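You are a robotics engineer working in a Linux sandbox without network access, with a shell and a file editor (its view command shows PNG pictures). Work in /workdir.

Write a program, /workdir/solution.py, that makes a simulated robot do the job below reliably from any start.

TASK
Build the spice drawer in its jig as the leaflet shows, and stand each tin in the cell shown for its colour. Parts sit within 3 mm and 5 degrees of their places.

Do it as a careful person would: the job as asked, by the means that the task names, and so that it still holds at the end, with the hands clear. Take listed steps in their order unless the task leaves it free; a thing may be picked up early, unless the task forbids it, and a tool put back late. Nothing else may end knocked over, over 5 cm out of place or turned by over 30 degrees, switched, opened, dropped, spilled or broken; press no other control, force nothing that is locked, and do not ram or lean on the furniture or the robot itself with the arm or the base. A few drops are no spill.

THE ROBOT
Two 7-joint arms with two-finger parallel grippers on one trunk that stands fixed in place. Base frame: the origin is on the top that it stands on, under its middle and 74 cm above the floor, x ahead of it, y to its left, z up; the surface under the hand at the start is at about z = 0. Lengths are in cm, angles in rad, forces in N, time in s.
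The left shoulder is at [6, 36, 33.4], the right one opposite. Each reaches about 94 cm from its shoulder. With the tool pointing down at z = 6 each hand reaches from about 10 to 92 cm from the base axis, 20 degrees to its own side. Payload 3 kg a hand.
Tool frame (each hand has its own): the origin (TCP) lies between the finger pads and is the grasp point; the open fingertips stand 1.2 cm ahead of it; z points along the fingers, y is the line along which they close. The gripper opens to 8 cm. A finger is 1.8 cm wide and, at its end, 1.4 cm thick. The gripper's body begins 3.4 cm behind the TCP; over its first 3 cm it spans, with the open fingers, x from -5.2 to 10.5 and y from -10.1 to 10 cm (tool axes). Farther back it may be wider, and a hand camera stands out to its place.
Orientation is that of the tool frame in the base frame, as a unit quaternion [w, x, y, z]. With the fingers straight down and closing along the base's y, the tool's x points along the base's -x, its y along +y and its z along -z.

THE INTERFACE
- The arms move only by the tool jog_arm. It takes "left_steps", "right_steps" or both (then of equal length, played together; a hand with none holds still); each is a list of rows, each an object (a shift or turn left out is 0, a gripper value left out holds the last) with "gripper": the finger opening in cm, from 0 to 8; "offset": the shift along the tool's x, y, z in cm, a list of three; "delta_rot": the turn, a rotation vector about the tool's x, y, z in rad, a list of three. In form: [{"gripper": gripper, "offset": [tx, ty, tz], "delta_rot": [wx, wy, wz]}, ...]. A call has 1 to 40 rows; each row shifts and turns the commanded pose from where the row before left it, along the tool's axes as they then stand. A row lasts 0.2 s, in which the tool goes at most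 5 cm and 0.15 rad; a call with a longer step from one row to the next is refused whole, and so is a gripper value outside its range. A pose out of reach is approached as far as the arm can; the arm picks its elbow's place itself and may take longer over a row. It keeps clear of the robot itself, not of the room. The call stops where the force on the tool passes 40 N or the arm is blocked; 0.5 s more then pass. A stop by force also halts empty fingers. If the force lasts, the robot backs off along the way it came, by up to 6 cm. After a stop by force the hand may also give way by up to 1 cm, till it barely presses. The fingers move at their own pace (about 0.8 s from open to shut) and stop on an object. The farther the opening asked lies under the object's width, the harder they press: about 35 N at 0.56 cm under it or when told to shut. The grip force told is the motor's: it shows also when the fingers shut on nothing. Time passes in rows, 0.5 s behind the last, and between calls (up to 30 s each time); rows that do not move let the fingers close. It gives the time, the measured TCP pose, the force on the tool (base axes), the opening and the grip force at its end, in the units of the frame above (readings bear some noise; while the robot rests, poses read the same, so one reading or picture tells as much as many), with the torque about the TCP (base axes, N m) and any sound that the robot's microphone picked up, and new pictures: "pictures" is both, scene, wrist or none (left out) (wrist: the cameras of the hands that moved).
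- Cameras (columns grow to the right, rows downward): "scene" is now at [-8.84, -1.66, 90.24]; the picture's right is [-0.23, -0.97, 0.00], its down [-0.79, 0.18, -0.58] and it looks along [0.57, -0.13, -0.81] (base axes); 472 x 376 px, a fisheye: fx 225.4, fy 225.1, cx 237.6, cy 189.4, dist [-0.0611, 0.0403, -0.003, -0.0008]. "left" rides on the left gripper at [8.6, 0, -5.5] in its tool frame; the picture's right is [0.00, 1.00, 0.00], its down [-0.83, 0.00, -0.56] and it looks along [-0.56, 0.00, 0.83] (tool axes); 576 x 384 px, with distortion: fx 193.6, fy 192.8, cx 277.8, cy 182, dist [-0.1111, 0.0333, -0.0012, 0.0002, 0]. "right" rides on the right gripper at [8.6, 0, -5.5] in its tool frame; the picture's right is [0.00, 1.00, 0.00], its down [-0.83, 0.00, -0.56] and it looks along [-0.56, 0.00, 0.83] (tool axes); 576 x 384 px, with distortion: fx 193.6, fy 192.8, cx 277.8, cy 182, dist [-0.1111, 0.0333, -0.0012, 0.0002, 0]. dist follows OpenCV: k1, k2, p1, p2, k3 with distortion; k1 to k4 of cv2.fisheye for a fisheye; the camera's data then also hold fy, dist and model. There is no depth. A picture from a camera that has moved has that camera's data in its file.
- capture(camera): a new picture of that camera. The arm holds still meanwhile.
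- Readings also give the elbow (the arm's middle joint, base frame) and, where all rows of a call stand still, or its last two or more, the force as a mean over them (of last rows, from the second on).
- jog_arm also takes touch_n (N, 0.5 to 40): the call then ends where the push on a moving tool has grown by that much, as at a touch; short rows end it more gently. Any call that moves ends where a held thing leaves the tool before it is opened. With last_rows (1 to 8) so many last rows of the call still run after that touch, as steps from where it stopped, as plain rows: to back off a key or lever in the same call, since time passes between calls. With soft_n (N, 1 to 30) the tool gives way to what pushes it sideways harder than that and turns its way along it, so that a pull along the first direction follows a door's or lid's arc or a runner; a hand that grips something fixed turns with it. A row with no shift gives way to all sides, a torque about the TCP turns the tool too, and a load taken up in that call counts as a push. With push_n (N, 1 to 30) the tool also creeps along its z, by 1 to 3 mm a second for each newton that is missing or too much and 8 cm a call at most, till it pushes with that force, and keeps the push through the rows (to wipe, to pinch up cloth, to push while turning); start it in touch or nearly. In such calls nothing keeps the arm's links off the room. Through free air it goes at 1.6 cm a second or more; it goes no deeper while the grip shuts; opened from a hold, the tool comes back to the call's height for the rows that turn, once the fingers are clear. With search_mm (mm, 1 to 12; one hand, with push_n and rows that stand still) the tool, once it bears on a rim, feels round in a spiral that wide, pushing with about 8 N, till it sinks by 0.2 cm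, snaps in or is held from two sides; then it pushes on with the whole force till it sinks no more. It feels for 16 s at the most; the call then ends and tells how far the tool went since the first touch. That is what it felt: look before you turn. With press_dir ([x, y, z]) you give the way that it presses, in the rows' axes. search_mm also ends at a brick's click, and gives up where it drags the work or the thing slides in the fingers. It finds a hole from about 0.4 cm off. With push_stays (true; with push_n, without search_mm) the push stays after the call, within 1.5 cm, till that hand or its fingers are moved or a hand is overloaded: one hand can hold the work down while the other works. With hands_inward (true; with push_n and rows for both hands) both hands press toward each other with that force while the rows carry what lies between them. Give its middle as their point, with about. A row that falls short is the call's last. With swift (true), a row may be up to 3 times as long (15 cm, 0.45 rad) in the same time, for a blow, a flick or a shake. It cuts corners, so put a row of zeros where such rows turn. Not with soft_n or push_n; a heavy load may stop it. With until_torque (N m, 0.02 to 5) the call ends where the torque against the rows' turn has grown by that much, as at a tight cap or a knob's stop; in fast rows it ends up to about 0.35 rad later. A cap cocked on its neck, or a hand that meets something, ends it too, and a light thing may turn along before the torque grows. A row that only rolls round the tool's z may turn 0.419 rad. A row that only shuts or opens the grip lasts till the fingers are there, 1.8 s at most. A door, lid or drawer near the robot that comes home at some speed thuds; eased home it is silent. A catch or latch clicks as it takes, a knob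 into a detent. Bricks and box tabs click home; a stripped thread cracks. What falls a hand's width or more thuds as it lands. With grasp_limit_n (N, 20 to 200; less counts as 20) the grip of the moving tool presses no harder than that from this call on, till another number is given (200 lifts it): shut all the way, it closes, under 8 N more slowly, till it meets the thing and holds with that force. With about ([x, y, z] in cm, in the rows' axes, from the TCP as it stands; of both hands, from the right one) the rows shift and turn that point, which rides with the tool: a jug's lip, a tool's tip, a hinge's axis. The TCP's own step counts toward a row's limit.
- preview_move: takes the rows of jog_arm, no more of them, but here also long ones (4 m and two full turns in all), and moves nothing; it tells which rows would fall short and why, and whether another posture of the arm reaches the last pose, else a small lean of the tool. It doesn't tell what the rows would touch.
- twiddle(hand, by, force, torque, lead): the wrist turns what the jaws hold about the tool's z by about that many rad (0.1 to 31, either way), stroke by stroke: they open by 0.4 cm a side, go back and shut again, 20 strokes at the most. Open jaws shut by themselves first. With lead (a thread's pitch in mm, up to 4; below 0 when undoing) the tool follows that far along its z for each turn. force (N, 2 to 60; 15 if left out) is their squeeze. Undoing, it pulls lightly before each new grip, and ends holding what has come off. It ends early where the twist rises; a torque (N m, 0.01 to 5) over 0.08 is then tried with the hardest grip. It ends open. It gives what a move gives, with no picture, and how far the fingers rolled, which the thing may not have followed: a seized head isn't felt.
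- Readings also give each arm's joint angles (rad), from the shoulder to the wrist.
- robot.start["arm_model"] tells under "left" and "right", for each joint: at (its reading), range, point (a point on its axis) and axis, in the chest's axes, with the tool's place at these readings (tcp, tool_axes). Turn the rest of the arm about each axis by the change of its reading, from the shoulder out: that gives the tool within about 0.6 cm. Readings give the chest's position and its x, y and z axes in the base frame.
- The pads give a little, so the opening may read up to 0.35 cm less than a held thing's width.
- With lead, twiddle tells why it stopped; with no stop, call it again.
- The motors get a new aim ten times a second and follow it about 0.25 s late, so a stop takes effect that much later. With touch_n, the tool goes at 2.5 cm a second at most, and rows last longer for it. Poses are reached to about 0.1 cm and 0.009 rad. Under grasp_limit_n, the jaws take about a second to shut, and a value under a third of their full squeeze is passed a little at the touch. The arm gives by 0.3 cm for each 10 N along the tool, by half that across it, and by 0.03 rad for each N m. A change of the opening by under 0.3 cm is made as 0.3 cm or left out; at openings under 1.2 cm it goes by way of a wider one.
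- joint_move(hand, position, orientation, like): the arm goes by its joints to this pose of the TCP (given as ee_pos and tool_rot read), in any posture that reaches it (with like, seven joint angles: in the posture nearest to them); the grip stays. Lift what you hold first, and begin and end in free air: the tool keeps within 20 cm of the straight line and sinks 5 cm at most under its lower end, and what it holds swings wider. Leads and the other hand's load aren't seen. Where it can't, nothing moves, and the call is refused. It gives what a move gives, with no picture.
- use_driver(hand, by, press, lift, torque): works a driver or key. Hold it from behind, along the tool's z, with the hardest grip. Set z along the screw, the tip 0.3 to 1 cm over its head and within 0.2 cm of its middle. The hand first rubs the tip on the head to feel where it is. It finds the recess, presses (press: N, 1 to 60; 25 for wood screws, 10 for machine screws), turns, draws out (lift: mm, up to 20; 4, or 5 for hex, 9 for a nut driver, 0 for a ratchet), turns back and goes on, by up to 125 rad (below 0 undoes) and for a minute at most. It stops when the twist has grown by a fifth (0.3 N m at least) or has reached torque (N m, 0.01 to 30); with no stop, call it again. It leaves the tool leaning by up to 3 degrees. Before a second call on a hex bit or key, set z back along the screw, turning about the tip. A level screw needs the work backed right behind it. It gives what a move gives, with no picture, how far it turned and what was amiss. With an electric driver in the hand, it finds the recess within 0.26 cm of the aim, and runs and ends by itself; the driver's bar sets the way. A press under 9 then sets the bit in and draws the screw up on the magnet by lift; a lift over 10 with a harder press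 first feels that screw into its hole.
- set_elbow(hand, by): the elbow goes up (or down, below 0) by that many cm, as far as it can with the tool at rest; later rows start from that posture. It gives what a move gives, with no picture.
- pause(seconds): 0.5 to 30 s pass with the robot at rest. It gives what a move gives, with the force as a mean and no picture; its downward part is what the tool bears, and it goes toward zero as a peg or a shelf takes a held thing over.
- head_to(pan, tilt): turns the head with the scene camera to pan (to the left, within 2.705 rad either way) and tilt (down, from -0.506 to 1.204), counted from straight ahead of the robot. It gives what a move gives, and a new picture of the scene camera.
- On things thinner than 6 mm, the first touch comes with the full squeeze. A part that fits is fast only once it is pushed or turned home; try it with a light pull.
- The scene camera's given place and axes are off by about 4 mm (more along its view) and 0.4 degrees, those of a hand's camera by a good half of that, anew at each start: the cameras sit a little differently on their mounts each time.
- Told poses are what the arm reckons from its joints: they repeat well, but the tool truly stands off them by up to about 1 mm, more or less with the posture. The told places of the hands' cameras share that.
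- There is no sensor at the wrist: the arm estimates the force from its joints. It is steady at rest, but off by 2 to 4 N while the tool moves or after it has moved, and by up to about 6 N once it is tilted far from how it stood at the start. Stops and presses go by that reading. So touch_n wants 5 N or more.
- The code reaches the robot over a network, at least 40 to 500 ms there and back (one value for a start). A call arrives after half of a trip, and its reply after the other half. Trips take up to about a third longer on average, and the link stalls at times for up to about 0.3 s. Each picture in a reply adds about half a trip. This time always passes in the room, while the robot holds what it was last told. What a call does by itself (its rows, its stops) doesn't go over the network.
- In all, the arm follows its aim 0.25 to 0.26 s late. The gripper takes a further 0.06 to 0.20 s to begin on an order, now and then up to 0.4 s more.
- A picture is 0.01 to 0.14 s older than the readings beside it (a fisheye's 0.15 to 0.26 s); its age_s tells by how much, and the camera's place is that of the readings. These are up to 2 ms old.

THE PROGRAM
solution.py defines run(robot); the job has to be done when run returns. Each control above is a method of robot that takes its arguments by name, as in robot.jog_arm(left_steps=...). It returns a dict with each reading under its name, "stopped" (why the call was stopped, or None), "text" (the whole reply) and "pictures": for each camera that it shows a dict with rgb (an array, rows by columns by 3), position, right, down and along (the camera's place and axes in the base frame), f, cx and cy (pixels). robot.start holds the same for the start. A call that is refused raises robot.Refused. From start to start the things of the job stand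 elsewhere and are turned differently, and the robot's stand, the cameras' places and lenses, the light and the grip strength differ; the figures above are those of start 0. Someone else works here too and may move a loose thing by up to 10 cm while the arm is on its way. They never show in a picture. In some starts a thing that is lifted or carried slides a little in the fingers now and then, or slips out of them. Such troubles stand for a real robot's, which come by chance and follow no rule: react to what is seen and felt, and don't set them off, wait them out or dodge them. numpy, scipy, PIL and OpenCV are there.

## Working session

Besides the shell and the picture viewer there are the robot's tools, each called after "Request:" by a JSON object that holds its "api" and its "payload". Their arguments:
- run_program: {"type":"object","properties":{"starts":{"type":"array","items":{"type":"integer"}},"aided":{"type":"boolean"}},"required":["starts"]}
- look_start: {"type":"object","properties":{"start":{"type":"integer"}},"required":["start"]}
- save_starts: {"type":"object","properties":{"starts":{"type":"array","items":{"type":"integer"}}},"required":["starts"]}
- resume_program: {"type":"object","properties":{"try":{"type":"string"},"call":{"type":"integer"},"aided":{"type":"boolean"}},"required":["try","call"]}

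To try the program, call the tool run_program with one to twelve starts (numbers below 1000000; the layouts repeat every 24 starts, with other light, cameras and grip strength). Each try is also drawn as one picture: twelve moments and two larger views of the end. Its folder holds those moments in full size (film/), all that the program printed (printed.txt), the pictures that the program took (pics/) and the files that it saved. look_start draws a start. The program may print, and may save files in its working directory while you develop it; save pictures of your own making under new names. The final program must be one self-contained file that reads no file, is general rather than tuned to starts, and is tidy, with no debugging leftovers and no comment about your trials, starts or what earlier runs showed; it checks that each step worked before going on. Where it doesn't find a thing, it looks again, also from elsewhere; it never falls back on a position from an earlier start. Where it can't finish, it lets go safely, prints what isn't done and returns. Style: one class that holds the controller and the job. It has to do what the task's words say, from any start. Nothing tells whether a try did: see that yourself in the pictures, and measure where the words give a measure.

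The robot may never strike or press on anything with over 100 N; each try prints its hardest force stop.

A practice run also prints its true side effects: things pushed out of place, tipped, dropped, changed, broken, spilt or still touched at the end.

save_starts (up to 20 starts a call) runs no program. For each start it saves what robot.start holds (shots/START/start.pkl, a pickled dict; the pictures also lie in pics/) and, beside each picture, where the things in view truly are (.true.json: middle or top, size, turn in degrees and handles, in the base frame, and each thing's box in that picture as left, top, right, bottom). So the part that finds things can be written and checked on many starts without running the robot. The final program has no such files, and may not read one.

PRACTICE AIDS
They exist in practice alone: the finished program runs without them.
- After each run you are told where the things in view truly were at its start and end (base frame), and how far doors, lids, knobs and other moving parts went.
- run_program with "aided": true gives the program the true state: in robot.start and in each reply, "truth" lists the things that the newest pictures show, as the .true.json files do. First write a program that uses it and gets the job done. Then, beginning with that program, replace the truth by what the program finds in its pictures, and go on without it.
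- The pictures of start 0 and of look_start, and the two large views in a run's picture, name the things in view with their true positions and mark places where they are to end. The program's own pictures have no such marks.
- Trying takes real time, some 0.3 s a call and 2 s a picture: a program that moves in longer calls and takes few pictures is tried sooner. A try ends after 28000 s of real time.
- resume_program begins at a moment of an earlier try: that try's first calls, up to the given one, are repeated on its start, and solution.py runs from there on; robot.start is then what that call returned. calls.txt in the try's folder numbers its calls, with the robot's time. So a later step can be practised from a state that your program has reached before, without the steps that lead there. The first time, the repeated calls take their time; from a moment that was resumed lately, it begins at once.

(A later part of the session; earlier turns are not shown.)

```bash
cd /workdir && cp -r src tmp/src_ctx17 && cat src/a_head.py src/f_arms.py; cat mk.sh; nproc; uptime
```

```text
"""Build the spice drawer in its jig and stand the tins in their cells. Lengths in cm, angles in rad."""
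import re
from itertools import islice, product, takewhile
from types import SimpleNamespace as Record

import cv2
import numpy as np
from scipy.ndimage import gaussian_filter, gaussian_filter1d, maximum_filter
from scipy.optimize import linear_sum_assignment
from scipy.spatial import cKDTree
from scipy.spatial.transform import Rotation


# ---------------------------------------------------------------- poses (4 x 4 matrices)

def pose(place=(0, 0, 0), turn=(0, 0, 0)):
    T = np.eye(4)
    T[:3, :3] = cv2.Rodrigues(np.array(turn, float))[0]
    T[:3, 3] = place
    return T


def inverse(T):
    S = np.eye(4)
    S[:3, :3] = T[:3, :3].T
    S[:3, 3] = -T[:3, :3].T @ T[:3, 3]
    return S


def carry(T, points):
    return np.asarray(points, float) @ T[:3, :3].T + T[:3, 3]


def turn_of(T):
    return Rotation.from_matrix(T[:3, :3]).as_rotvec()


def yaw_of(T):
    return float(np.arctan2(-T[0, 1], T[1, 1]))


def heading_of(T):
    return float(np.arctan2(T[1, 0], T[0, 0]))


def wrap(angle):
    return (angle + np.pi) % (2 * np.pi) - np.pi


def downward(place=(0, 0, 0), yaw=0.0, pitch=0.0, roll=0.0):
    """Tool pose with the fingers down. A positive pitch tips them away from the camera's side, a roll to the left."""
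    return pose(place, (0, 0, yaw)) @ pose(turn=(roll, 0, 0)) @ pose(turn=(0, np.pi - pitch, 0))


def shifted(T, by):
    return pose(by) @ T



# ---------------------------------------------------------------- arms, and ways for them

CRUISE, WRIST = 17.0, (0, 0, -20.7)
HEAD_ERROR = (0.4, 0.4, 0.5, 0.005, 0.005, 0.005)
MOUNT_ERROR = (0.17, 0.17, 0.17, 0.003, 0.003, 0.003)
ARM_ERROR = (0.05, 0.05, 0.05, 0.0015, 0.0015, 0.0015)
ARM_JITTER = (0.01, 0.01, 0.01, 0.0004, 0.0004, 0.0004)


def make_hand(start, name):
    model, tool = start['arm_model'][name], pose(start[name + '_ee_pos'])
    tool[:3, :3] = Rotation.from_matrix(np.transpose(model['tool_axes'])).as_matrix()
    told = inverse(tool) @ told_pose(start['pictures'][name])
    return Record(name=name, side=1 if name == 'left' else -1, posture=start[name + '_joint angles'],
                  shoulder=np.add(model['point'][0], start['chest position'])[:2],
                  told=told, mount=make_frame(told, play=make_play(MOUNT_ERROR)),
                  load=None, parked=False, rolled=False, stuck=False, trail=[])


def hand_room(opening):
    """The boxes that a hand and its wrist fill, in the tool's frame."""
    half = opening / 2
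    body = [(-3.2, 3.2, -10.3, 10.3, -16, -3.4), (-5.4, 10.8, -2.2, 2.2, -11, -4), (-5.5, 5.5, -5.5, 5.5, -28, -11)]
    fingers = mirrored((-0.9, 0.9, half, half + 1.5, -1.2, 1.2), (-1.1, 1.1, half, half + 2.25, -2.2, -1.2),
                       (-1.1, 1.1, half, half + 2.8, -3.4, -2.2))
    return np.reshape(body + fingers, (-1, 3, 2))


def bounds(points):
    return np.c_[points.min(0), points.max(0)]


def surface(blocks, spacing=1.5):
    """Points all over the tops and sides of some boxes."""
    clouds = []
    for block in blocks:
        points = grid(*[np.linspace(low, high, int((high - low) / spacing) + 2) for low, high in block])
        clouds.append(points[(points == block[:, 1]).any(1) | (points[:, :2] == block[:2, 0]).any(1)])
    return np.concatenate(clouds)


def column(foot, top, radius):
    return np.concatenate([ring(radius, 0, span(3, 0.4)) + centre for centre in np.linspace(foot, top, 12)])


def gap_to(cloud, room, T):
    """The gap between a cloud of points and the boxes of a room at that pose."""
    points = carry(inverse(T), cloud).T.copy()
    outside = (np.maximum(np.maximum(box[:, :1] - points, points - box[:, 1:]), 0) for box in room)
    return np.sqrt(min((part ** 2).sum(0).min(initial=1e4) for part in outside))


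def clearance(cloud, room, T):
    """The same, or the gap to the table if that is less."""
    above = T[2, 3] + (room * T[2, :3, None]).min(2).sum(1).min()
    return min(above, gap_to(cloud, room, T)) if above > 0 else above


def polar(hand, T):
    """A tool pose about the hand's shoulder: radius, bearing, height, yaw off the bearing, pitch, roll."""
    x, y = T[:2, 3] - hand.shoulder
    bearing, middle = np.arctan2(y, x), -hand.side * np.pi / 4
    return np.array([np.hypot(x, y), bearing, T[2, 3], middle + wrap(yaw_of(T) - bearing - middle),
                     np.arctan2(-T[2, 0], -T[2, 2]), np.arcsin(T[2, 1].clip(-1, 1))])


def from_polar(hand, radius, bearing, z, yaw=0.0, pitch=0.0, roll=0.0):
    x, y = hand.shoulder + radius * np.array([np.cos(bearing), np.sin(bearing)])
    return downward((x, y, z), yaw + bearing, pitch, roll)


def strain(hand, T):
    """How awkward a pose is, by the wrist's place and twist: 0 at ease, about 1 at the arm's limits."""
    wrist, twist = carry(T, WRIST), abs(polar(hand, T)[3] * hand.side + 0.5)
    own = np.linalg.norm(wrist - (*hand.shoulder, 33.4))
    other, mast = (np.linalg.norm(wrist[:2] - place) for place in (hand.shoulder * (1, -1), 0))
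    return twist / 20 + max((35 - own) / 9, (own - 70) / 9, (33 - other) / 13, (17 - mast) / 7, (3 - wrist[0]) / 6,
                            (twist - 1.7) / 1.1, 0)


def sweep(hand, stops):
    """Closely spaced poses through some polar ones."""
    poses = []
    for a, b in zip(stops, stops[1:]):
        count = int(np.ceil(np.linalg.norm((b - a) / (4, 4 / max(a[0], b[0]), 4, 0.13, 0.13, 0.13))))
        poses += [from_polar(hand, *stop) for stop in np.linspace(a, b, count + 1)[1:]]
    return poses


def porch(hand, stop):
    """For a polar pose between the two arms' feet or near the other arm's: the one in front of the robot by which it
    is entered and left."""
    T = from_polar(hand, *stop)
    x, y, _ = T[:3, 3]
    if x < 20 and abs(y) < 30:
        return polar(hand, shifted(T, (28 - x, np.clip(y, -10, 10) - y, 0)))
    return polar(hand, shifted(T, (36 - x, 6 * hand.side, 0))) if x < 32 and y * hand.side < -16 else stop


def ways(hand, start, goal, room, cloud, height=CRUISE):
    """Ways up, around the shoulder and down again on which the room stays clear of the cloud."""
    a, b = polar(hand, start), polar(hand, goal)
    for z, radius in product((height, height + 8, 40), (None, 48, 36, 60)):
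        over_a, over_b = (np.r_[p[:2], max(p[2], z), p[3:]] for p in (a, b))
        out_a, out_b = (porch(hand, p) for p in (over_a, over_b)) if apart(start, goal)[0] > 6 else (over_a, over_b)
        inner = [np.r_[radius, p[1:4], 0, 0] for p in (out_a, out_b) if radius]
        across = sweep(hand, [over_a, out_a, *inner, out_b, over_b])
        down = sweep(hand, [over_b, b])[:-1] + [goal]
        margin = min([1.2] + [clearance(cloud, room, T) - 0.1 for T in across[:1] + across[-1:]])
        if margin > 0 and all(clearance(cloud, room, T) > gap
                              for part, gap in ((down, 0), (across, margin)) for T in part):
            yield sweep(hand, [a, over_a]) + across + down


def viewpoints(hand, point, side, cloud):
    """Free poses in which a hand's camera looks down on a point from about that side (outward, across, pitch), each
    with its cost; the best first."""
    (out, across, pitch), (radius, bearing) = side, polar(hand, pose(point))[:2]
    radius, room, options = radius.clip(29, 62), hand_room(0), []
    for farther, aside, up, tip in product((-9, -4, 0, 6), span(24, 6), (0, 7), (0, -0.3, -0.6)):
        T = from_polar(hand, radius + out + farther, bearing + (across + aside) / radius, 21 + up,
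                       -across / 40, pitch + tip)
        x, y, z = carry(inverse(T @ hand.told), point)
        askew = max(np.hypot(x / z / 0.75, (y / z + 0.25) / 0.4) - 1, 0)
        options.append((np.linalg.norm((farther, aside, up, 15 * tip)) / 15 + 2 * strain(hand, T) ** 2 + 3 * askew, T))
    options.sort(key=lambda option: option[0])
    return ((cost, T) for cost, T in options if clearance(cloud, room, T) > 1.5)


def rows_through(poses, step=4.5, turn=0.14):
    """The rows of jog_arm that lead from the first pose through the others, each making up for the last's rounding."""
    rows, reached = [], poses[0]
    for a, b in zip(poses, poses[1:]):
        change = inverse(a) @ b
        shift, spin = change[:3, 3], turn_of(change)
        count = int(max(np.linalg.norm(shift) / step, np.linalg.norm(spin) / turn)) + 1
        for part in np.linspace(0, 1, count + 1)[1:]:
            change = inverse(reached) @ a @ pose(part * shift, part * spin)
            rows.append({'offset': change[:3, 3].round(2).tolist(), 'delta_rot': turn_of(change).round(3).tolist()})
            reached = reached @ pose(*rows[-1].values())
    return rows


def apart(A, B):
    """How far two poses differ: in place, and in turn."""
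    return np.linalg.norm(A[:3, 3] - B[:3, 3]), np.linalg.norm(turn_of(inverse(A) @ B))
#!/bin/bash
cd /workdir; cat src/[a-z]_*.py "$@" > solution.py; python -m pyflakes solution.py 2>/dev/null; python -c "import solution"
2
 10:55:09 up  2:58,  0 users,  load average: 0.12, 0.20, 0.45
```

```bash
cd /workdir && ./mk.sh && wc -l solution.py && grep -n "^class \|^def " solution.py | head -100 && awk 'length>120' solution.py | wc -l && grep -n "spy\|open(\|pickle" solution.py | head
```

```text
2223 solution.py
16:def pose(place=(0, 0, 0), turn=(0, 0, 0)):
23:def inverse(T):
30:def carry(T, points):
34:def turn_of(T):
38:def yaw_of(T):
42:def heading_of(T):
46:def wrap(angle):
50:def downward(place=(0, 0, 0), yaw=0.0, pitch=0.0, roll=0.0):
55:def shifted(T, by):
61:def within(points, boxes):
66:def merged_blocks(full, planes):
80:def make_shape(solids, cuts=(), vague=(), spacing=0.2):
106:def crosswise(shape):
112:def make_play(sigma=0.0):
117:def make_frame(local, parent=None, play=None, shape=None):
121:def relative(frame):
125:def world(frame):
129:def rebase(frame, sigma=None):
136:def chain(frame):
140:def meets(body, eye, points):
154:def told_pose(picture):
160:def make_view(picture, camera, tool=None):
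168:def eye_of(view):
172:def project(view, points):
188:def sample(image, pixels):
196:def in_picture(view, pixels):
203:def sees(view, points):
210:def edge_normals(view, points, axes):
218:def visible_edges(view, gap=2.5, pitch=5):
242:def snap(view, pixels, normals, reach):
258:def slopes_of(view, blur):
265:def support(view, points, axes, slopes):
274:def grid(*ranges):
278:def span(half, step):
282:def offsets_of(x=(0,), y=(0,), z=(0,), pitch=(0,), yaw=(0,)):
286:def search(views, body, offsets, blur=1.3, handle=None, sigma=1000.0):
304:def fit(views, plays, reaches=(4, 3, 2)):
344:def found_share(*bodies):
349:def edge_merit(views):
368:def mirrored(*boxes):
372:def notches(places, y0, y1, z0, z1, half=0.35):
376:def divider_shape(half, slots, chamfered, mouth):
382:def side_shape(inner):
388:def joined(a, b):
393:def make_board(name, shape, racked, place, yaw=0.0, grip=0.0, entries=((6.0, 0),), way_in=STRAIGHT_IN, drop=0.0,
410:def make_boards():
444:def gripper_shape(opening):
452:def colour_steps(view, points):
459:def top_marks(board, view):
469:def slip_of(marks, view):
489:def ring(radius, z, angles):
493:def tin_shape(step, *arcs):
519:def make_tin(name, cell):
526:def stands(T):
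530:def tidied(T):
539:def facing(view, tin, shape=TIN):
545:def turned_to(eye, feet, vectors):
553:def tin_scores(view, feet):
567:def tin_map(views, xs, ys):
576:def peaks(feet, scores, count):
585:def colours_on(view, tin, heights):
593:def tin_colour(view, tin):
599:def note_colours(view, tin):
614:def disc_colours(view, page):
624:def tints(colours):
645:def make_hand(start, name):
655:def hand_room(opening):
664:def bounds(points):
668:def surface(blocks, spacing=1.5):
677:def column(foot, top, radius):
681:def gap_to(cloud, room, T):
688:def clearance(cloud, room, T):
694:def polar(hand, T):
702:def from_polar(hand, radius, bearing, z, yaw=0.0, pitch=0.0, roll=0.0):
707:def strain(hand, T):
716:def sweep(hand, stops):
725:def porch(hand, stop):
735:def ways(hand, start, goal, room, cloud, height=CRUISE):
750:def viewpoints(hand, point, side, cloud):
765:def rows_through(poses, step=4.5, turn=0.14):
779:def apart(A, B):
790:def shades(colours):
796:def make_chart(view, centre):
809:def shades_of(bodies, charts):
813:def density(known, asked):
821:def weigh_charts(charts, own, alike):
839:def lattice(count):
845:def board_skin(board):
854:def tin_skin():
868:def cover_scores(charts, skin, places, turns):
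886:def make_solids(frames, centre, step=0.2):
900:def climb(merit, places, turns, size, rounds=((3000, 1.0), (1200, 0.7), (500, 0.4), (200, 0.2), (100, 0.1))):
920:def likely_poses(charts, skin, solid, lost, swing, count=150000):
939:def middle_of(thing):
943:def toppled_poses(views, board, home, solid):
958:def match_tin(views, tin, T):
974:def match_board(views, board, T):
997:def best_match(views, thing, centre, wooden, homes):
1030:def cap_hold(lean):
1037:def body_hold(local, pitch, width, passes=False, short=0.6):
0
```

Request:
{"api": "run_program", "payload": {"starts": [165,166,167,168,169,170,171,172,174,175,176,177]}}

```text
start 165: the program ran to its end; ended at 1000 s after 560 calls; force stops 0; side effects: none; picture: runs/075_start165/film.png
truly, at the start (base frame, cm): drawer side middle [37.1, 28.5, 3.2], turned 0.0 degrees; drawer side middle [37.1, 32.2, 3.2], turned 0.0 degrees; drawer back middle [37.5, 35.9, 3.2], turned 0.0 degrees; long divider middle [37.5, 39.6, 2.4], turned 0.0 degrees; long divider middle [37.5, 43.3, 2.4], turned 0.0 degrees; short divider middle [29.0, 47.0, 2.4], turned 0.0 degrees; short divider middle [29.0, 50.7, 2.4], turned 0.0 degrees; short divider middle [45.9, 47.0, 2.4], turned 0.0 degrees; short divider middle [45.9, 50.7, 2.4], turned 0.0 degrees; paprika tin middle [21.0, -34.3, 3.5], turned -82.0 degrees; sage tin middle [49.3, -25.8, 3.5], turned -26.0 degrees; turmeric tin middle [14.9, -2.9, 3.5], turned -167.0 degrees; pepper tin middle [34.2, -29.4, 3.5], turned 30.0 degrees; mace tin middle [39.6, -21.3, 3.5], turned -121.0 degrees; juniper tin middle [58.2, -28.0, 3.5], turned -109.0 degrees; salt tin middle [30.2, -15.0, 3.5], turned -162.0 degrees
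truly, at the end (base frame, cm): drawer side middle [39.6, 22.3, 3.4], turned 0.0 degrees; drawer side middle [39.6, -8.3, 3.4], turned 0.0 degrees; drawer back middle [47.6, 7.0, 3.4], turned -90.0 degrees; long divider middle [41.3, 7.0, 2.6], turned -90.0 degrees; long divider middle [35.3, 7.1, 2.6], turned -90.0 degrees; short divider middle [40.7, 10.0, 2.6], turned -1.0 degrees; short divider middle [40.7, 16.1, 2.6], turned -1.0 degrees; short divider middle [40.7, -1.9, 2.6], turned -1.0 degrees; short divider middle [40.7, 4.1, 2.6], turned -1.0 degrees; paprika tin middle [44.4, 19.0, 4.3], turned 98.0 degrees; sage tin middle [44.3, 13.1, 4.3], turned 14.0 degrees; turmeric tin middle [44.3, 7.1, 4.3], turned -83.0 degrees; pepper tin middle [44.3, 1.1, 4.3], turned 60.0 degrees; mace tin middle [44.3, -5.0, 4.3], turned -112.0 degrees; juniper tin middle [38.3, 19.1, 4.3], turned -56.0 degrees; salt tin middle [38.2, 13.0, 4.3], turned -141.0 degrees
Trouble: the tin for cell 3 has slipped out of the fingers.
The drawer is built and filled.

start 166: the program ran to its end; ended at 915 s after 599 calls; force stops 0; side effects: none; picture: runs/075_start166/film.png
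truly, at the start (base frame, cm): drawer side middle [37.1, 28.5, 3.2], turned 0.0 degrees; drawer side middle [37.1, 32.2, 3.2], turned 0.0 degrees; drawer back middle [37.5, 35.9, 3.2], turned 0.0 degrees; long divider middle [37.5, 39.6, 2.4], turned 0.0 degrees; long divider middle [37.5, 43.3, 2.4], turned 0.0 degrees; short divider middle [29.0, 47.0, 2.4], turned 0.0 degrees; short divider middle [29.0, 50.7, 2.4], turned 0.0 degrees; short divider middle [45.9, 47.0, 2.4], turned 0.0 degrees; short divider middle [45.9, 50.7, 2.4], turned 0.0 degrees; paprika tin middle [28.5, -21.1, 3.5], turned 135.0 degrees; sage tin middle [59.3, -29.1, 3.5], turned -12.0 degrees; turmeric tin middle [38.3, -28.0, 3.5], turned -87.0 degrees; pepper tin middle [19.2, 5.3, 3.5], turned 20.0 degrees; mace tin middle [44.8, -19.5, 3.5], turned 89.0 degrees; juniper tin middle [44.2, -40.0, 3.5], turned 8.0 degrees; salt tin middle [45.2, -27.6, 3.5], turned 71.0 degrees
truly, at the end (base frame, cm): drawer side middle [39.7, 22.3, 3.4], turned 0.0 degrees; drawer side middle [39.6, -8.3, 3.4], turned 0.0 degrees; drawer back middle [47.6, 6.9, 3.4], turned -90.0 degrees; long divider middle [41.3, 6.9, 2.6], turned -90.0 degrees; long divider middle [35.3, 6.9, 2.6], turned -90.0 degrees; short divider middle [40.7, 9.9, 2.6], turned 0.0 degrees; short divider middle [40.8, 15.9, 2.6], turned 0.0 degrees; short divider middle [40.7, -2.1, 2.6], turned 0.0 degrees; short divider middle [40.7, 3.9, 2.6], turned 0.0 degrees; paprika tin middle [44.2, 19.0, 4.3], turned 85.0 degrees; sage tin middle [44.2, 12.9, 4.3], turned 28.0 degrees; turmeric tin middle [44.3, 6.9, 4.3], turned -47.0 degrees; pepper tin middle [44.2, 0.9, 4.3], turned -10.0 degrees; mace tin middle [44.2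, -5.0, 4.3], turned 109.0 degrees; juniper tin middle [38.3, 19.1, 4.3], turned 78.0 degrees; salt tin middle [38.3, 13.0, 4.3], turned 121.0 degrees
The drawer is built and filled.

start 167: the program ran to its end; ended at 1101 s after 718 calls; force stops 3, the hardest at 40 N; side effects: none; picture: runs/075_start167/film.png
truly, at the start (base frame, cm): drawer side middle [37.1, 28.5, 3.2], turned 0.0 degrees; drawer side middle [37.1, 32.2, 3.2], turned 0.0 degrees; drawer back middle [37.5, 35.9, 3.2], turned 0.0 degrees; long divider middle [37.5, 39.6, 2.4], turned 0.0 degrees; long divider middle [37.5, 43.3, 2.4], turned 0.0 degrees; short divider middle [29.0, 47.0, 2.4], turned 0.0 degrees; short divider middle [29.0, 50.7, 2.4], turned 0.0 degrees; short divider middle [45.9, 47.0, 2.4], turned 0.0 degrees; short divider middle [45.9, 50.7, 2.4], turned 0.0 degrees; paprika tin middle [30.6, -19.1, 3.5], turned 11.0 degrees; sage tin middle [43.3, -44.4, 3.5], turned 45.0 degrees; turmeric tin middle [14.8, -17.6, 3.5], turned 92.0 degrees; pepper tin middle [17.0, -26.0, 3.5], turned -171.0 degrees; mace tin middle [56.2, -36.6, 3.5], turned -53.0 degrees; juniper tin middle [46.6, -19.9, 3.5], turned 33.0 degrees; salt tin middle [16.6, 2.0, 3.5], turned -80.0 degrees
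truly, at the end (base frame, cm): drawer side middle [39.7, 22.3, 3.4], turned 0.0 degrees; drawer side middle [39.7, -8.3, 3.4], turned 0.0 degrees; drawer back middle [47.7, 6.9, 3.4], turned -90.0 degrees; long divider middle [41.4, 7.0, 2.6], turned -90.0 degrees; long divider middle [35.4, 7.0, 2.6], turned -90.0 degrees; short divider middle [40.8, 10.0, 2.6], turned -1.0 degrees; short divider middle [40.8, 16.0, 2.6], turned 0.0 degrees; short divider middle [40.8, -2.0, 2.6], turned 0.0 degrees; short divider middle [40.8, 4.0, 2.6], turned -1.0 degrees; paprika tin middle [44.2, 19.0, 4.3], turned 63.0 degrees; sage tin middle [44.4, 12.9, 4.3], turned 110.0 degrees; turmeric tin middle [44.5, 6.9, 4.3], turned 136.0 degrees; pepper tin middle [44.4, 1.1, 4.3], turned -101.0 degrees; mace tin middle [44.3, -5.0, 4.3], turned -13.0 degrees; juniper tin middle [38.2, 19.0, 4.3], turned 73.0 degrees; salt tin middle [38.3, 13.1, 4.3], turned -130.0 degrees
Trouble: the short divider 4 has slipped out of the fingers.
Trouble: the tin for cell 1 has slipped out of the fingers.
Trouble: the tin for cell 3 is not where it was.
The drawer is built and filled.

start 168: the program ran to its end; ended at 1076 s after 646 calls; force stops 0; side effects: none; picture: runs/075_start168/film.png
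truly, at the start (base frame, cm): drawer side middle [37.1, 38.5, 3.2], turned 0.0 degrees; drawer side middle [37.1, 42.2, 3.2], turned 0.0 degrees; drawer back middle [37.5, 45.9, 3.2], turned 0.0 degrees; long divider middle [37.5, 49.6, 2.4], turned 0.0 degrees; long divider middle [37.5, 53.3, 2.4], turned 0.0 degrees; short divider middle [29.0, 57.0, 2.4], turned 0.0 degrees; short divider middle [29.0, 60.7, 2.4], turned 0.0 degrees; short divider middle [45.9, 57.0, 2.4], turned 0.0 degrees; short divider middle [45.9, 60.7, 2.4], turned 0.0 degrees; paprika tin middle [32.3, -7.1, 3.5], turned -70.0 degrees; sage tin middle [9.0, -9.4, 3.5], turned 18.0 degrees; turmeric tin middle [13.5, 5.2, 3.5], turned 130.0 degrees; pepper tin middle [22.1, -30.0, 3.5], turned -4.0 degrees; mace tin middle [36.5, -25.0, 3.5], turned 91.0 degrees; juniper tin middle [37.3, -18.2, 3.5], turned 11.0 degrees; salt tin middle [16.0, 21.6, 3.5], turned 71.0 degrees
truly, at the end (base frame, cm): drawer side middle [39.5, 32.3, 3.4], turned 0.0 degrees; drawer side middle [39.5, 1.7, 3.4], turned 0.0 degrees; drawer back middle [47.5, 16.9, 3.4], turned -90.0 degrees; long divider middle [41.2, 17.0, 2.6], turned -90.0 degrees; long divider middle [35.2, 17.1, 2.6], turned -90.0 degrees; short divider middle [40.6, 20.0, 2.6], turned -1.0 degrees; short divider middle [40.5, 26.0, 2.6], turned -1.0 degrees; short divider middle [40.6, 8.0, 2.6], turned -1.0 degrees; short divider middle [40.6, 14.0, 2.6], turned -1.0 degrees; paprika tin middle [44.2, 29.1, 4.3], turned -20.0 degrees; sage tin middle [44.2, 23.0, 4.3], turned -132.0 degrees; turmeric tin middle [44.3, 17.0, 4.3], turned 89.0 degrees; pepper tin middle [44.2, 10.9, 4.3], turned 155.0 degrees; mace tin middle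 [44.3, 5.0, 4.3], turned 98.0 degrees; juniper tin middle [38.1, 29.0, 4.3], turned 61.0 degrees; salt tin middle [38.1, 23.0, 4.3], turned 41.0 degrees
Trouble: the front long divider does not go into its slots.
Trouble: the tin for cell 5 has slipped out of the fingers.
Trouble: the tin for cell 5 is not where it was.
The drawer is built and filled.

start 169: the program ran to its end; ended at 1363 s after 720 calls; force stops 0; side effects: none; picture: runs/075_start169/film.png
truly, at the start (base frame, cm): drawer side middle [37.1, 28.5, 3.2], turned 0.0 degrees; drawer side middle [37.1, 32.2, 3.2], turned 0.0 degrees; drawer back middle [37.5, 35.9, 3.2], turned 0.0 degrees; long divider middle [37.5, 39.6, 2.4], turned 0.0 degrees; long divider middle [37.5, 43.3, 2.4], turned 0.0 degrees; short divider middle [29.0, 47.0, 2.4], turned 0.0 degrees; short divider middle [29.0, 50.7, 2.4], turned 0.0 degrees; short divider middle [45.9, 47.0, 2.4], turned 0.0 degrees; short divider middle [45.9, 50.7, 2.4], turned 0.0 degrees; paprika tin middle [20.1, -41.9, 3.5], turned 85.0 degrees; sage tin middle [15.9, -25.6, 3.5], turned -27.0 degrees; turmeric tin middle [24.8, -21.4, 3.5], turned -140.0 degrees; pepper tin middle [8.2, -10.8, 3.5], turned -40.0 degrees; mace tin middle [47.9, -21.3, 3.5], turned -63.0 degrees; juniper tin middle [33.1, -36.3, 3.5], turned -25.0 degrees; salt tin middle [40.1, -19.5, 3.5], turned -18.0 degrees
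truly, at the end (base frame, cm): drawer side middle [39.6, 22.3, 3.4], turned 0.0 degrees; drawer side middle [39.5, -8.3, 3.4], turned 0.0 degrees; drawer back middle [47.6, 7.0, 3.4], turned -90.0 degrees; long divider middle [41.2, 7.0, 2.6], turned -90.0 degrees; long divider middle [35.2, 7.0, 2.6], turned -90.0 degrees; short divider middle [40.6, 10.0, 2.6], turned 0.0 degrees; short divider middle [40.6, 16.0, 2.6], turned 0.0 degrees; short divider middle [40.6, -2.0, 2.6], turned 0.0 degrees; short divider middle [40.6, 4.0, 2.6], turned 0.0 degrees; paprika tin middle [44.4, 19.0, 4.3], turned -68.0 degrees; sage tin middle [44.3, 13.0, 4.3], turned 93.0 degrees; turmeric tin middle [44.2, 7.0, 4.3], turned -81.0 degrees; pepper tin middle [44.2, 1.0, 4.3], turned 0.0 degrees; mace tin middle [44.2, -4.9, 4.3], turned -63.0 degrees; juniper tin middle [38.2, 19.1, 4.3], turned 65.0 degrees; salt tin middle [38.2, 13.0, 4.3], turned 17.0 degrees
Trouble: the short divider 1 does not go into its slots.
Trouble: the short divider 3 has slipped out of the fingers.
Trouble: the short divider 3 has slipped out of the fingers.
The drawer is built and filled.

start 170: the program ran to its end; ended at 1500 s after 922 calls; force stops 1, the hardest at 40 N; side effects: none; picture: runs/075_start170/film.png
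truly, at the start (base frame, cm): drawer side middle [37.1, 28.5, 3.2], turned 0.0 degrees; drawer side middle [37.1, 32.2, 3.2], turned 0.0 degrees; drawer back middle [37.5, 35.9, 3.2], turned 0.0 degrees; long divider middle [37.5, 39.6, 2.4], turned 0.0 degrees; long divider middle [37.5, 43.3, 2.4], turned 0.0 degrees; short divider middle [29.0, 47.0, 2.4], turned 0.0 degrees; short divider middle [29.0, 50.7, 2.4], turned 0.0 degrees; short divider middle [45.9, 47.0, 2.4], turned 0.0 degrees; short divider middle [45.9, 50.7, 2.4], turned 0.0 degrees; paprika tin middle [28.0, -36.7, 3.5], turned -134.0 degrees; sage tin middle [59.5, -24.4, 3.5], turned -97.0 degrees; turmeric tin middle [18.9, -12.3, 3.5], turned -73.0 degrees; pepper tin middle [20.2, -4.6, 3.5], turned -21.0 degrees; mace tin middle [42.9, -44.6, 3.5], turned -119.0 degrees; juniper tin middle [40.0, -19.8, 3.5], turned 16.0 degrees; salt tin middle [20.0, 12.7, 3.5], turned 116.0 degrees
truly, at the end (base frame, cm): drawer side middle [39.5, 22.3, 3.4], turned 0.0 degrees; drawer side middle [39.7, -8.3, 3.4], turned 0.0 degrees; drawer back middle [47.6, 7.0, 3.4], turned -90.0 degrees; long divider middle [41.2, 7.0, 2.6], turned -90.0 degrees; long divider middle [35.2, 7.0, 2.6], turned -90.0 degrees; short divider middle [40.7, 10.0, 2.6], turned 0.0 degrees; short divider middle [40.6, 16.0, 2.6], turned 0.0 degrees; short divider middle [40.7, -2.0, 2.6], turned 0.0 degrees; short divider middle [40.7, 4.0, 2.6], turned 0.0 degrees; paprika tin middle [44.3, 18.9, 4.3], turned 51.0 degrees; sage tin middle [44.2, 13.0, 4.3], turned -57.0 degrees; turmeric tin middle [44.1, 7.1, 4.3], turned -103.0 degrees; pepper tin middle [44.2, 1.1, 4.3], turned 8.0 degrees; mace tin middle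 [44.2, -5.0, 4.3], turned -66.0 degrees; juniper tin middle [38.1, 19.0, 4.3], turned 56.0 degrees; salt tin middle [38.2, 12.9, 4.3], turned -153.0 degrees
Trouble: the short divider 3 has slipped out of the fingers.
Trouble: the short divider 3 is not between the fingers.
Trouble: the short divider 3 does not go into its slots.
Trouble: the short divider 4 has slipped out of the fingers.
Trouble: the short divider 4 has slipped out of the fingers.
Trouble: the short divider 4 has slipped out of the fingers.
Trouble: the tin for cell 3 has slipped out of the fingers.
Trouble: the tin for cell 3 lies on the table and may have rolled.
Trouble: the tin for cell 5 is not where it was.
The drawer is built and filled.

start 171: the program ran to its end; ended at 1275 s after 629 calls; force stops 0; side effects: none; picture: runs/075_start171/film.png
truly, at the start (base frame, cm): drawer side middle [37.1, 38.5, 3.2], turned 0.0 degrees; drawer side middle [37.1, 42.2, 3.2], turned 0.0 degrees; drawer back middle [37.5, 45.9, 3.2], turned 0.0 degrees; long divider middle [37.5, 49.6, 2.4], turned 0.0 degrees; long divider middle [37.5, 53.3, 2.4], turned 0.0 degrees; short divider middle [29.0, 57.0, 2.4], turned 0.0 degrees; short divider middle [29.0, 60.7, 2.4], turned 0.0 degrees; short divider middle [45.9, 57.0, 2.4], turned 0.0 degrees; short divider middle [45.9, 60.7, 2.4], turned 0.0 degrees; paprika tin middle [45.0, -23.8, 3.5], turned -83.0 degrees; sage tin middle [34.3, -33.7, 3.5], turned -7.0 degrees; turmeric tin middle [15.3, -22.8, 3.5], turned 59.0 degrees; pepper tin middle [10.6, 13.7, 3.5], turned -29.0 degrees; mace tin middle [46.2, -12.4, 3.5], turned -100.0 degrees; juniper tin middle [61.2, -13.9, 3.5], turned 146.0 degrees; salt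 tin middle [26.4, -5.6, 3.5], turned -109.0 degrees
truly, at the end (base frame, cm): drawer side middle [39.5, 32.4, 3.4], turned 0.0 degrees; drawer side middle [39.5, 1.7, 3.4], turned 0.0 degrees; drawer back middle [47.5, 17.0, 3.4], turned -90.0 degrees; long divider middle [41.1, 17.1, 2.6], turned -90.0 degrees; long divider middle [35.1, 17.1, 2.6], turned -90.0 degrees; short divider middle [40.6, 20.1, 2.6], turned -1.0 degrees; short divider middle [40.6, 26.1, 2.6], turned 0.0 degrees; short divider middle [40.6, 8.1, 2.6], turned -1.0 degrees; short divider middle [40.6, 14.1, 2.6], turned -1.0 degrees; paprika tin middle [44.2, 28.9, 4.3], turned -31.0 degrees; sage tin middle [44.2, 22.9, 4.3], turned 144.0 degrees; turmeric tin middle [44.2, 17.0, 4.3], turned 169.0 degrees; pepper tin middle [44.0, 11.1, 4.3], turned -60.0 degrees; mace tin middle [44.1, 5.2, 4.3], turned -81.0 degrees; juniper tin middle [38.0, 29.0, 4.3], turned -174.0 degrees; salt tin middle [38.1, 23.1, 4.3], turned -109.0 degrees
Trouble: the tin for cell 8 is not where it was.
Trouble: the tin for cell 10 does not stay in the middle of its cell.
The drawer is built and filled.

start 172: the program ran to its end; ended at 949 s after 596 calls; force stops 0; side effects: none; picture: runs/075_start172/film.png
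truly, at the start (base frame, cm): drawer side middle [37.1, 28.5, 3.2], turned 0.0 degrees; drawer side middle [37.1, 32.2, 3.2], turned 0.0 degrees; drawer back middle [37.5, 35.9, 3.2], turned 0.0 degrees; long divider middle [37.5, 39.6, 2.4], turned 0.0 degrees; long divider middle [37.5, 43.3, 2.4], turned 0.0 degrees; short divider middle [29.0, 47.0, 2.4], turned 0.0 degrees; short divider middle [29.0, 50.7, 2.4], turned 0.0 degrees; short divider middle [45.9, 47.0, 2.4], turned 0.0 degrees; short divider middle [45.9, 50.7, 2.4], turned 0.0 degrees; paprika tin middle [43.0, -38.4, 3.5], turned 115.0 degrees; sage tin middle [7.8, -14.3, 3.5], turned 70.0 degrees; turmeric tin middle [19.9, 13.1, 3.5], turned -162.0 degrees; pepper tin middle [43.1, -27.4, 3.5], turned -135.0 degrees; mace tin middle [31.5, -27.1, 3.5], turned 11.0 degrees; juniper tin middle [23.1, -28.5, 3.5], turned 91.0 degrees; salt tin middle [52.0, -32.1, 3.5], turned 9.0 degrees
truly, at the end (base frame, cm): drawer side middle [39.7, 22.3, 3.4], turned 0.0 degrees; drawer side middle [39.7, -8.3, 3.4], turned 0.0 degrees; drawer back middle [47.7, 7.0, 3.4], turned -90.0 degrees; long divider middle [41.4, 6.9, 2.6], turned -90.0 degrees; long divider middle [35.4, 7.0, 2.6], turned -90.0 degrees; short divider middle [40.8, 10.0, 2.6], turned 0.0 degrees; short divider middle [40.8, 16.0, 2.6], turned 0.0 degrees; short divider middle [40.8, -2.0, 2.6], turned 0.0 degrees; short divider middle [40.8, 4.0, 2.6], turned 0.0 degrees; paprika tin middle [44.2, 19.0, 4.3], turned 165.0 degrees; sage tin middle [44.3, 13.0, 4.3], turned 130.0 degrees; turmeric tin middle [44.3, 7.0, 4.3], turned -172.0 degrees; pepper tin middle [44.3, 0.9, 4.3], turned -104.0 degrees; mace tin middle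 [44.4, -4.9, 4.3], turned 61.0 degrees; juniper tin middle [38.3, 18.9, 4.3], turned 121.0 degrees; salt tin middle [38.3, 13.1, 4.3], turned 72.0 degrees
Trouble: the tin for cell 7 has slipped out of the fingers.
The drawer is built and filled.

start 174: the program ran to its end; ended at 1180 s after 664 calls; force stops 0; side effects: none; picture: runs/075_start174/film.png
truly, at the start (base frame, cm): drawer side middle [37.1, 18.5, 3.2], turned 0.0 degrees; drawer side middle [37.1, 22.2, 3.2], turned 0.0 degrees; drawer back middle [37.5, 25.9, 3.2], turned 0.0 degrees; long divider middle [37.5, 29.6, 2.4], turned 0.0 degrees; long divider middle [37.5, 33.3, 2.4], turned 0.0 degrees; short divider middle [29.0, 37.0, 2.4], turned 0.0 degrees; short divider middle [29.0, 40.7, 2.4], turned 0.0 degrees; short divider middle [45.9, 37.0, 2.4], turned 0.0 degrees; short divider middle [45.9, 40.7, 2.4], turned 0.0 degrees; paprika tin middle [37.5, -55.6, 3.5], turned 14.0 degrees; sage tin middle [48.4, -52.8, 3.5], turned 61.0 degrees; turmeric tin middle [9.8, -10.8, 3.5], turned 91.0 degrees; pepper tin middle [41.3, -32.2, 3.5], turned -156.0 degrees; juniper tin middle [20.7, -30.0, 3.5], turned -160.0 degrees; salt tin middle [29.1, -25.1, 3.5], turned -96.0 degrees; cloves tin middle [49.3, -33.8, 3.5], turned -171.0 degrees
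truly, at the end (base frame, cm): drawer side middle [39.6, 12.3, 3.4], turned 0.0 degrees; drawer side middle [39.6, -18.4, 3.4], turned 0.0 degrees; drawer back middle [47.6, -3.1, 3.4], turned -90.0 degrees; long divider middle [41.3, -3.0, 2.6], turned -90.0 degrees; long divider middle [35.2, -3.0, 2.6], turned -90.0 degrees; short divider middle [40.7, 0.0, 2.6], turned 0.0 degrees; short divider middle [40.7, 6.0, 2.6], turned 0.0 degrees; short divider middle [40.7, -12.0, 2.6], turned 0.0 degrees; short divider middle [40.7, -6.0, 2.6], turned 0.0 degrees; paprika tin middle [44.4, 8.9, 4.3], turned 94.0 degrees; sage tin middle [44.3, 2.8, 4.3], turned 121.0 degrees; turmeric tin middle [44.2, -2.9, 4.3], turned -160.0 degrees; pepper tin middle [44.4, -9.1, 4.3], turned -127.0 degrees; mace tin middle [44.3, -15.0, 4.3], turned 166.0 degrees; juniper tin middle [38.3, 9.0, 4.3], turned 41.0 degrees; salt tin middle [38.3, 3.0, 4.3], turned -66.0 degrees
Trouble: the tin for cell 6 has slipped out of the fingers.
Trouble: the tin for cell 6 lies on the table and may have rolled.
Trouble: the tin for cell 6 is not between the fingers.
The drawer is built and filled.

start 175: the program ran to its end; ended at 1194 s after 606 calls; force stops 0; side effects: none; picture: runs/075_start175/film.png
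truly, at the start (base frame, cm): drawer side middle [37.1, 48.5, 3.2], turned 0.0 degrees; drawer side middle [37.1, 52.2, 3.2], turned 0.0 degrees; drawer back middle [37.5, 55.9, 3.2], turned 0.0 degrees; long divider middle [37.5, 59.6, 2.4], turned 0.0 degrees; long divider middle [37.5, 63.3, 2.4], turned 0.0 degrees; short divider middle [29.0, 67.0, 2.4], turned 0.0 degrees; short divider middle [29.0, 70.7, 2.4], turned 0.0 degrees; short divider middle [45.9, 67.0, 2.4], turned 0.0 degrees; short divider middle [45.9, 70.7, 2.4], turned 0.0 degrees; paprika tin middle [5.3, 13.3, 3.5], turned 154.0 degrees; sage tin middle [15.9, 20.1, 3.5], turned -121.0 degrees; turmeric tin middle [40.0, 3.4, 3.5], turned -106.0 degrees; pepper tin middle [30.7, -3.4, 3.5], turned -117.0 degrees; mace tin middle [39.3, -9.5, 3.5], turned -112.0 degrees; juniper tin middle [46.9, -22.3, 3.5], turned -55.0 degrees; salt tin middle [25.1, -21.3, 3.5], turned 122.0 degrees
truly, at the end (base frame, cm): drawer side middle [39.5, 42.4, 3.4], turned 0.0 degrees; drawer side middle [39.5, 11.7, 3.4], turned 0.0 degrees; drawer back middle [47.5, 27.0, 3.4], turned -90.0 degrees; long divider middle [41.2, 27.1, 2.6], turned -90.0 degrees; long divider middle [35.2, 27.1, 2.6], turned -90.0 degrees; short divider middle [40.6, 30.0, 2.6], turned 0.0 degrees; short divider middle [40.6, 36.1, 2.6], turned -1.0 degrees; short divider middle [40.6, 18.1, 2.6], turned -1.0 degrees; short divider middle [40.6, 24.1, 2.6], turned -1.0 degrees; paprika tin middle [44.2, 39.1, 4.3], turned 163.0 degrees; sage tin middle [44.2, 33.1, 4.3], turned -161.0 degrees; turmeric tin middle [44.3, 27.1, 4.3], turned -76.0 degrees; pepper tin middle [44.3, 21.1, 4.3], turned -77.0 degrees; mace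 tin middle [44.2, 15.1, 4.3], turned -92.0 degrees; juniper tin middle [38.3, 39.2, 4.3], turned 6.0 degrees; salt tin middle [38.2, 33.0, 4.3], turned 142.0 degrees
Trouble: the short divider 3 does not go into its slots.
The drawer is built and filled.

start 176: the program ran to its end; ended at 997 s after 650 calls; force stops 0; side effects: none; picture: runs/075_start176/film.png
truly, at the start (base frame, cm): drawer side middle [32.1, 28.5, 3.2], turned 0.0 degrees; drawer side middle [32.1, 32.2, 3.2], turned 0.0 degrees; drawer back middle [32.5, 35.9, 3.2], turned 0.0 degrees; long divider middle [32.5, 39.6, 2.4], turned 0.0 degrees; long divider middle [32.5, 43.3, 2.4], turned 0.0 degrees; short divider middle [24.0, 47.0, 2.4], turned 0.0 degrees; short divider middle [24.0, 50.7, 2.4], turned 0.0 degrees; short divider middle [40.9, 47.0, 2.4], turned 0.0 degrees; short divider middle [40.9, 50.7, 2.4], turned 0.0 degrees; paprika tin middle [29.8, -40.1, 3.5], turned -147.0 degrees; sage tin middle [32.3, -26.2, 3.5], turned -134.0 degrees; turmeric tin middle [23.9, -17.5, 3.5], turned -119.0 degrees; pepper tin middle [43.1, -41.5, 3.5], turned -125.0 degrees; mace tin middle [4.9, -22.8, 3.5], turned 28.0 degrees; juniper tin middle [52.3, -26.1, 3.5], turned 46.0 degrees; salt tin middle [14.3, 0.4, 3.5], turned -86.0 degrees
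truly, at the end (base frame, cm): drawer side middle [34.5, 22.4, 3.4], turned 0.0 degrees; drawer side middle [34.5, -8.3, 3.4], turned 0.0 degrees; drawer back middle [42.5, 7.0, 3.4], turned -90.0 degrees; long divider middle [36.2, 7.0, 2.6], turned -90.0 degrees; long divider middle [30.2, 7.0, 2.6], turned -90.0 degrees; short divider middle [35.6, 10.0, 2.6], turned 0.0 degrees; short divider middle [35.6, 16.0, 2.6], turned 0.0 degrees; short divider middle [35.6, -2.0, 2.6], turned 0.0 degrees; short divider middle [35.6, 4.0, 2.6], turned 0.0 degrees; paprika tin middle [39.3, 19.1, 4.3], turned -47.0 degrees; sage tin middle [39.1, 13.0, 4.3], turned -84.0 degrees; turmeric tin middle [39.2, 7.0, 4.3], turned -89.0 degrees; pepper tin middle [39.1, 1.0, 4.3], turned -65.0 degrees; mace tin middle [39.2, -5.0, 4.3], turned 58.0 degrees; juniper tin middle [33.2, 19.2, 4.3], turned 155.0 degrees; salt tin middle [33.1, 13.0, 4.3], turned -66.0 degrees
The drawer is built and filled.

start 177: the program ran to its end; ended at 1119 s after 603 calls; force stops 1, the hardest at 40 N; side effects: none; picture: runs/075_start177/film.png
truly, at the start (base frame, cm): drawer side middle [37.1, 23.5, 3.2], turned 0.0 degrees; drawer side middle [37.1, 27.2, 3.2], turned 0.0 degrees; drawer back middle [37.5, 30.9, 3.2], turned 0.0 degrees; long divider middle [37.5, 34.6, 2.4], turned 0.0 degrees; long divider middle [37.5, 38.3, 2.4], turned 0.0 degrees; short divider middle [29.0, 42.0, 2.4], turned 0.0 degrees; short divider middle [29.0, 45.7, 2.4], turned 0.0 degrees; short divider middle [45.9, 42.0, 2.4], turned 0.0 degrees; short divider middle [45.9, 45.7, 2.4], turned 0.0 degrees; paprika tin middle [21.8, -43.1, 3.5], turned 75.0 degrees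; sage tin middle [38.8, -44.0, 3.5], turned 175.0 degrees; turmeric tin middle [11.9, -2.2, 3.5], turned -164.0 degrees; pepper tin middle [36.3, -22.7, 3.5], turned 73.0 degrees; mace tin middle [51.9, -41.9, 3.5], turned 167.0 degrees; juniper tin middle [56.6, -24.2, 3.5], turned 125.0 degrees; salt tin middle [16.4, -25.1, 3.5], turned 135.0 degrees
truly, at the end (base frame, cm): drawer side middle [39.5, 17.3, 3.4], turned 0.0 degrees; drawer side middle [39.5, -13.4, 3.4], turned 0.0 degrees; drawer back middle [47.5, 1.9, 3.4], turned -90.0 degrees; long divider middle [41.1, 1.9, 2.6], turned -90.0 degrees; long divider middle [35.1, 2.0, 2.6], turned -90.0 degrees; short divider middle [40.6, 5.0, 2.6], turned 0.0 degrees; short divider middle [40.6, 10.9, 2.6], turned 0.0 degrees; short divider middle [40.6, -7.0, 2.6], turned 0.0 degrees; short divider middle [40.6, -1.0, 2.6], turned 0.0 degrees; paprika tin middle [44.2, 14.0, 4.3], turned -145.0 degrees; sage tin middle [44.1, 8.0, 4.3], turned -111.0 degrees; turmeric tin middle [44.2, 1.9, 4.3], turned -115.0 degrees; pepper tin middle [44.1, -4.1, 4.3], turned 95.0 degrees; mace tin middle [44.1, -9.9, 4.3], turned -153.0 degrees; juniper tin middle [38.1, 14.1, 4.3], turned 175.0 degrees; salt tin middle [38.2, 8.0, 4.3], turned -29.0 degrees
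Trouble: the short divider 3 does not go into its slots.
Trouble: the short divider 4 sticks in its lane.
The drawer is built and filled.
```

```bash
cd /workdir && cp solution.py tmp/final_075.py && cat dev/ends.py && ls runs/075_start171 runs/075_start171/film && ls runs/075_start171/pics | tail -12 && python dev/ends.py 075
```

```text
"""ends.py RUNPREFIX: the drawer's cells as the last hand picture of each try shows them"""
import sys,glob,json,re; A=sys.argv; sys.argv=['x']
exec(open('/workdir/dev/ft.py').read())
ims=[]
for d in sorted(glob.glob(f'/workdir/runs/{A[1]}_start*'),key=lambda d:int(d.split('start')[1])):
    s=int(d.split('start')[1]); jx,jy=JJ(s)
    fs=sorted((f for f in glob.glob(d+'/pics/*.png') if 'scene' not in f),key=lambda f:int(os.path.basename(f).split('_')[0]))
    v=make_view(p:=load(fs[-1]),make_frame(told_pose(p)))
    im=plane(v,(jx+21,jy+19,6.5),(0,-0.1,0),(-0.1,0,0),380,240)
    cv2.putText(im,str(s),(3,16),0,.6,(0,255,255),2); ims.append(im)
mont(ims,4,0.85)
runs/075_start171:
calls.txt
film
film.png
pics
printed.txt
solution.py

runs/075_start171/film:
00_0s.png
01_34s.png
02_89s.png
03_132s.png
04_194s.png
05_309s.png
06_433s.png
07_666s.png
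08_782s.png
09_921s.png
10_1133s.png
11_1275s.png
655_left.json
655_left.png
659_left.json
659_left.png
666_left.json
666_left.png
670_left.json
670_left.png
677_left.json
677_left.png
685_left.json
685_left.png
```

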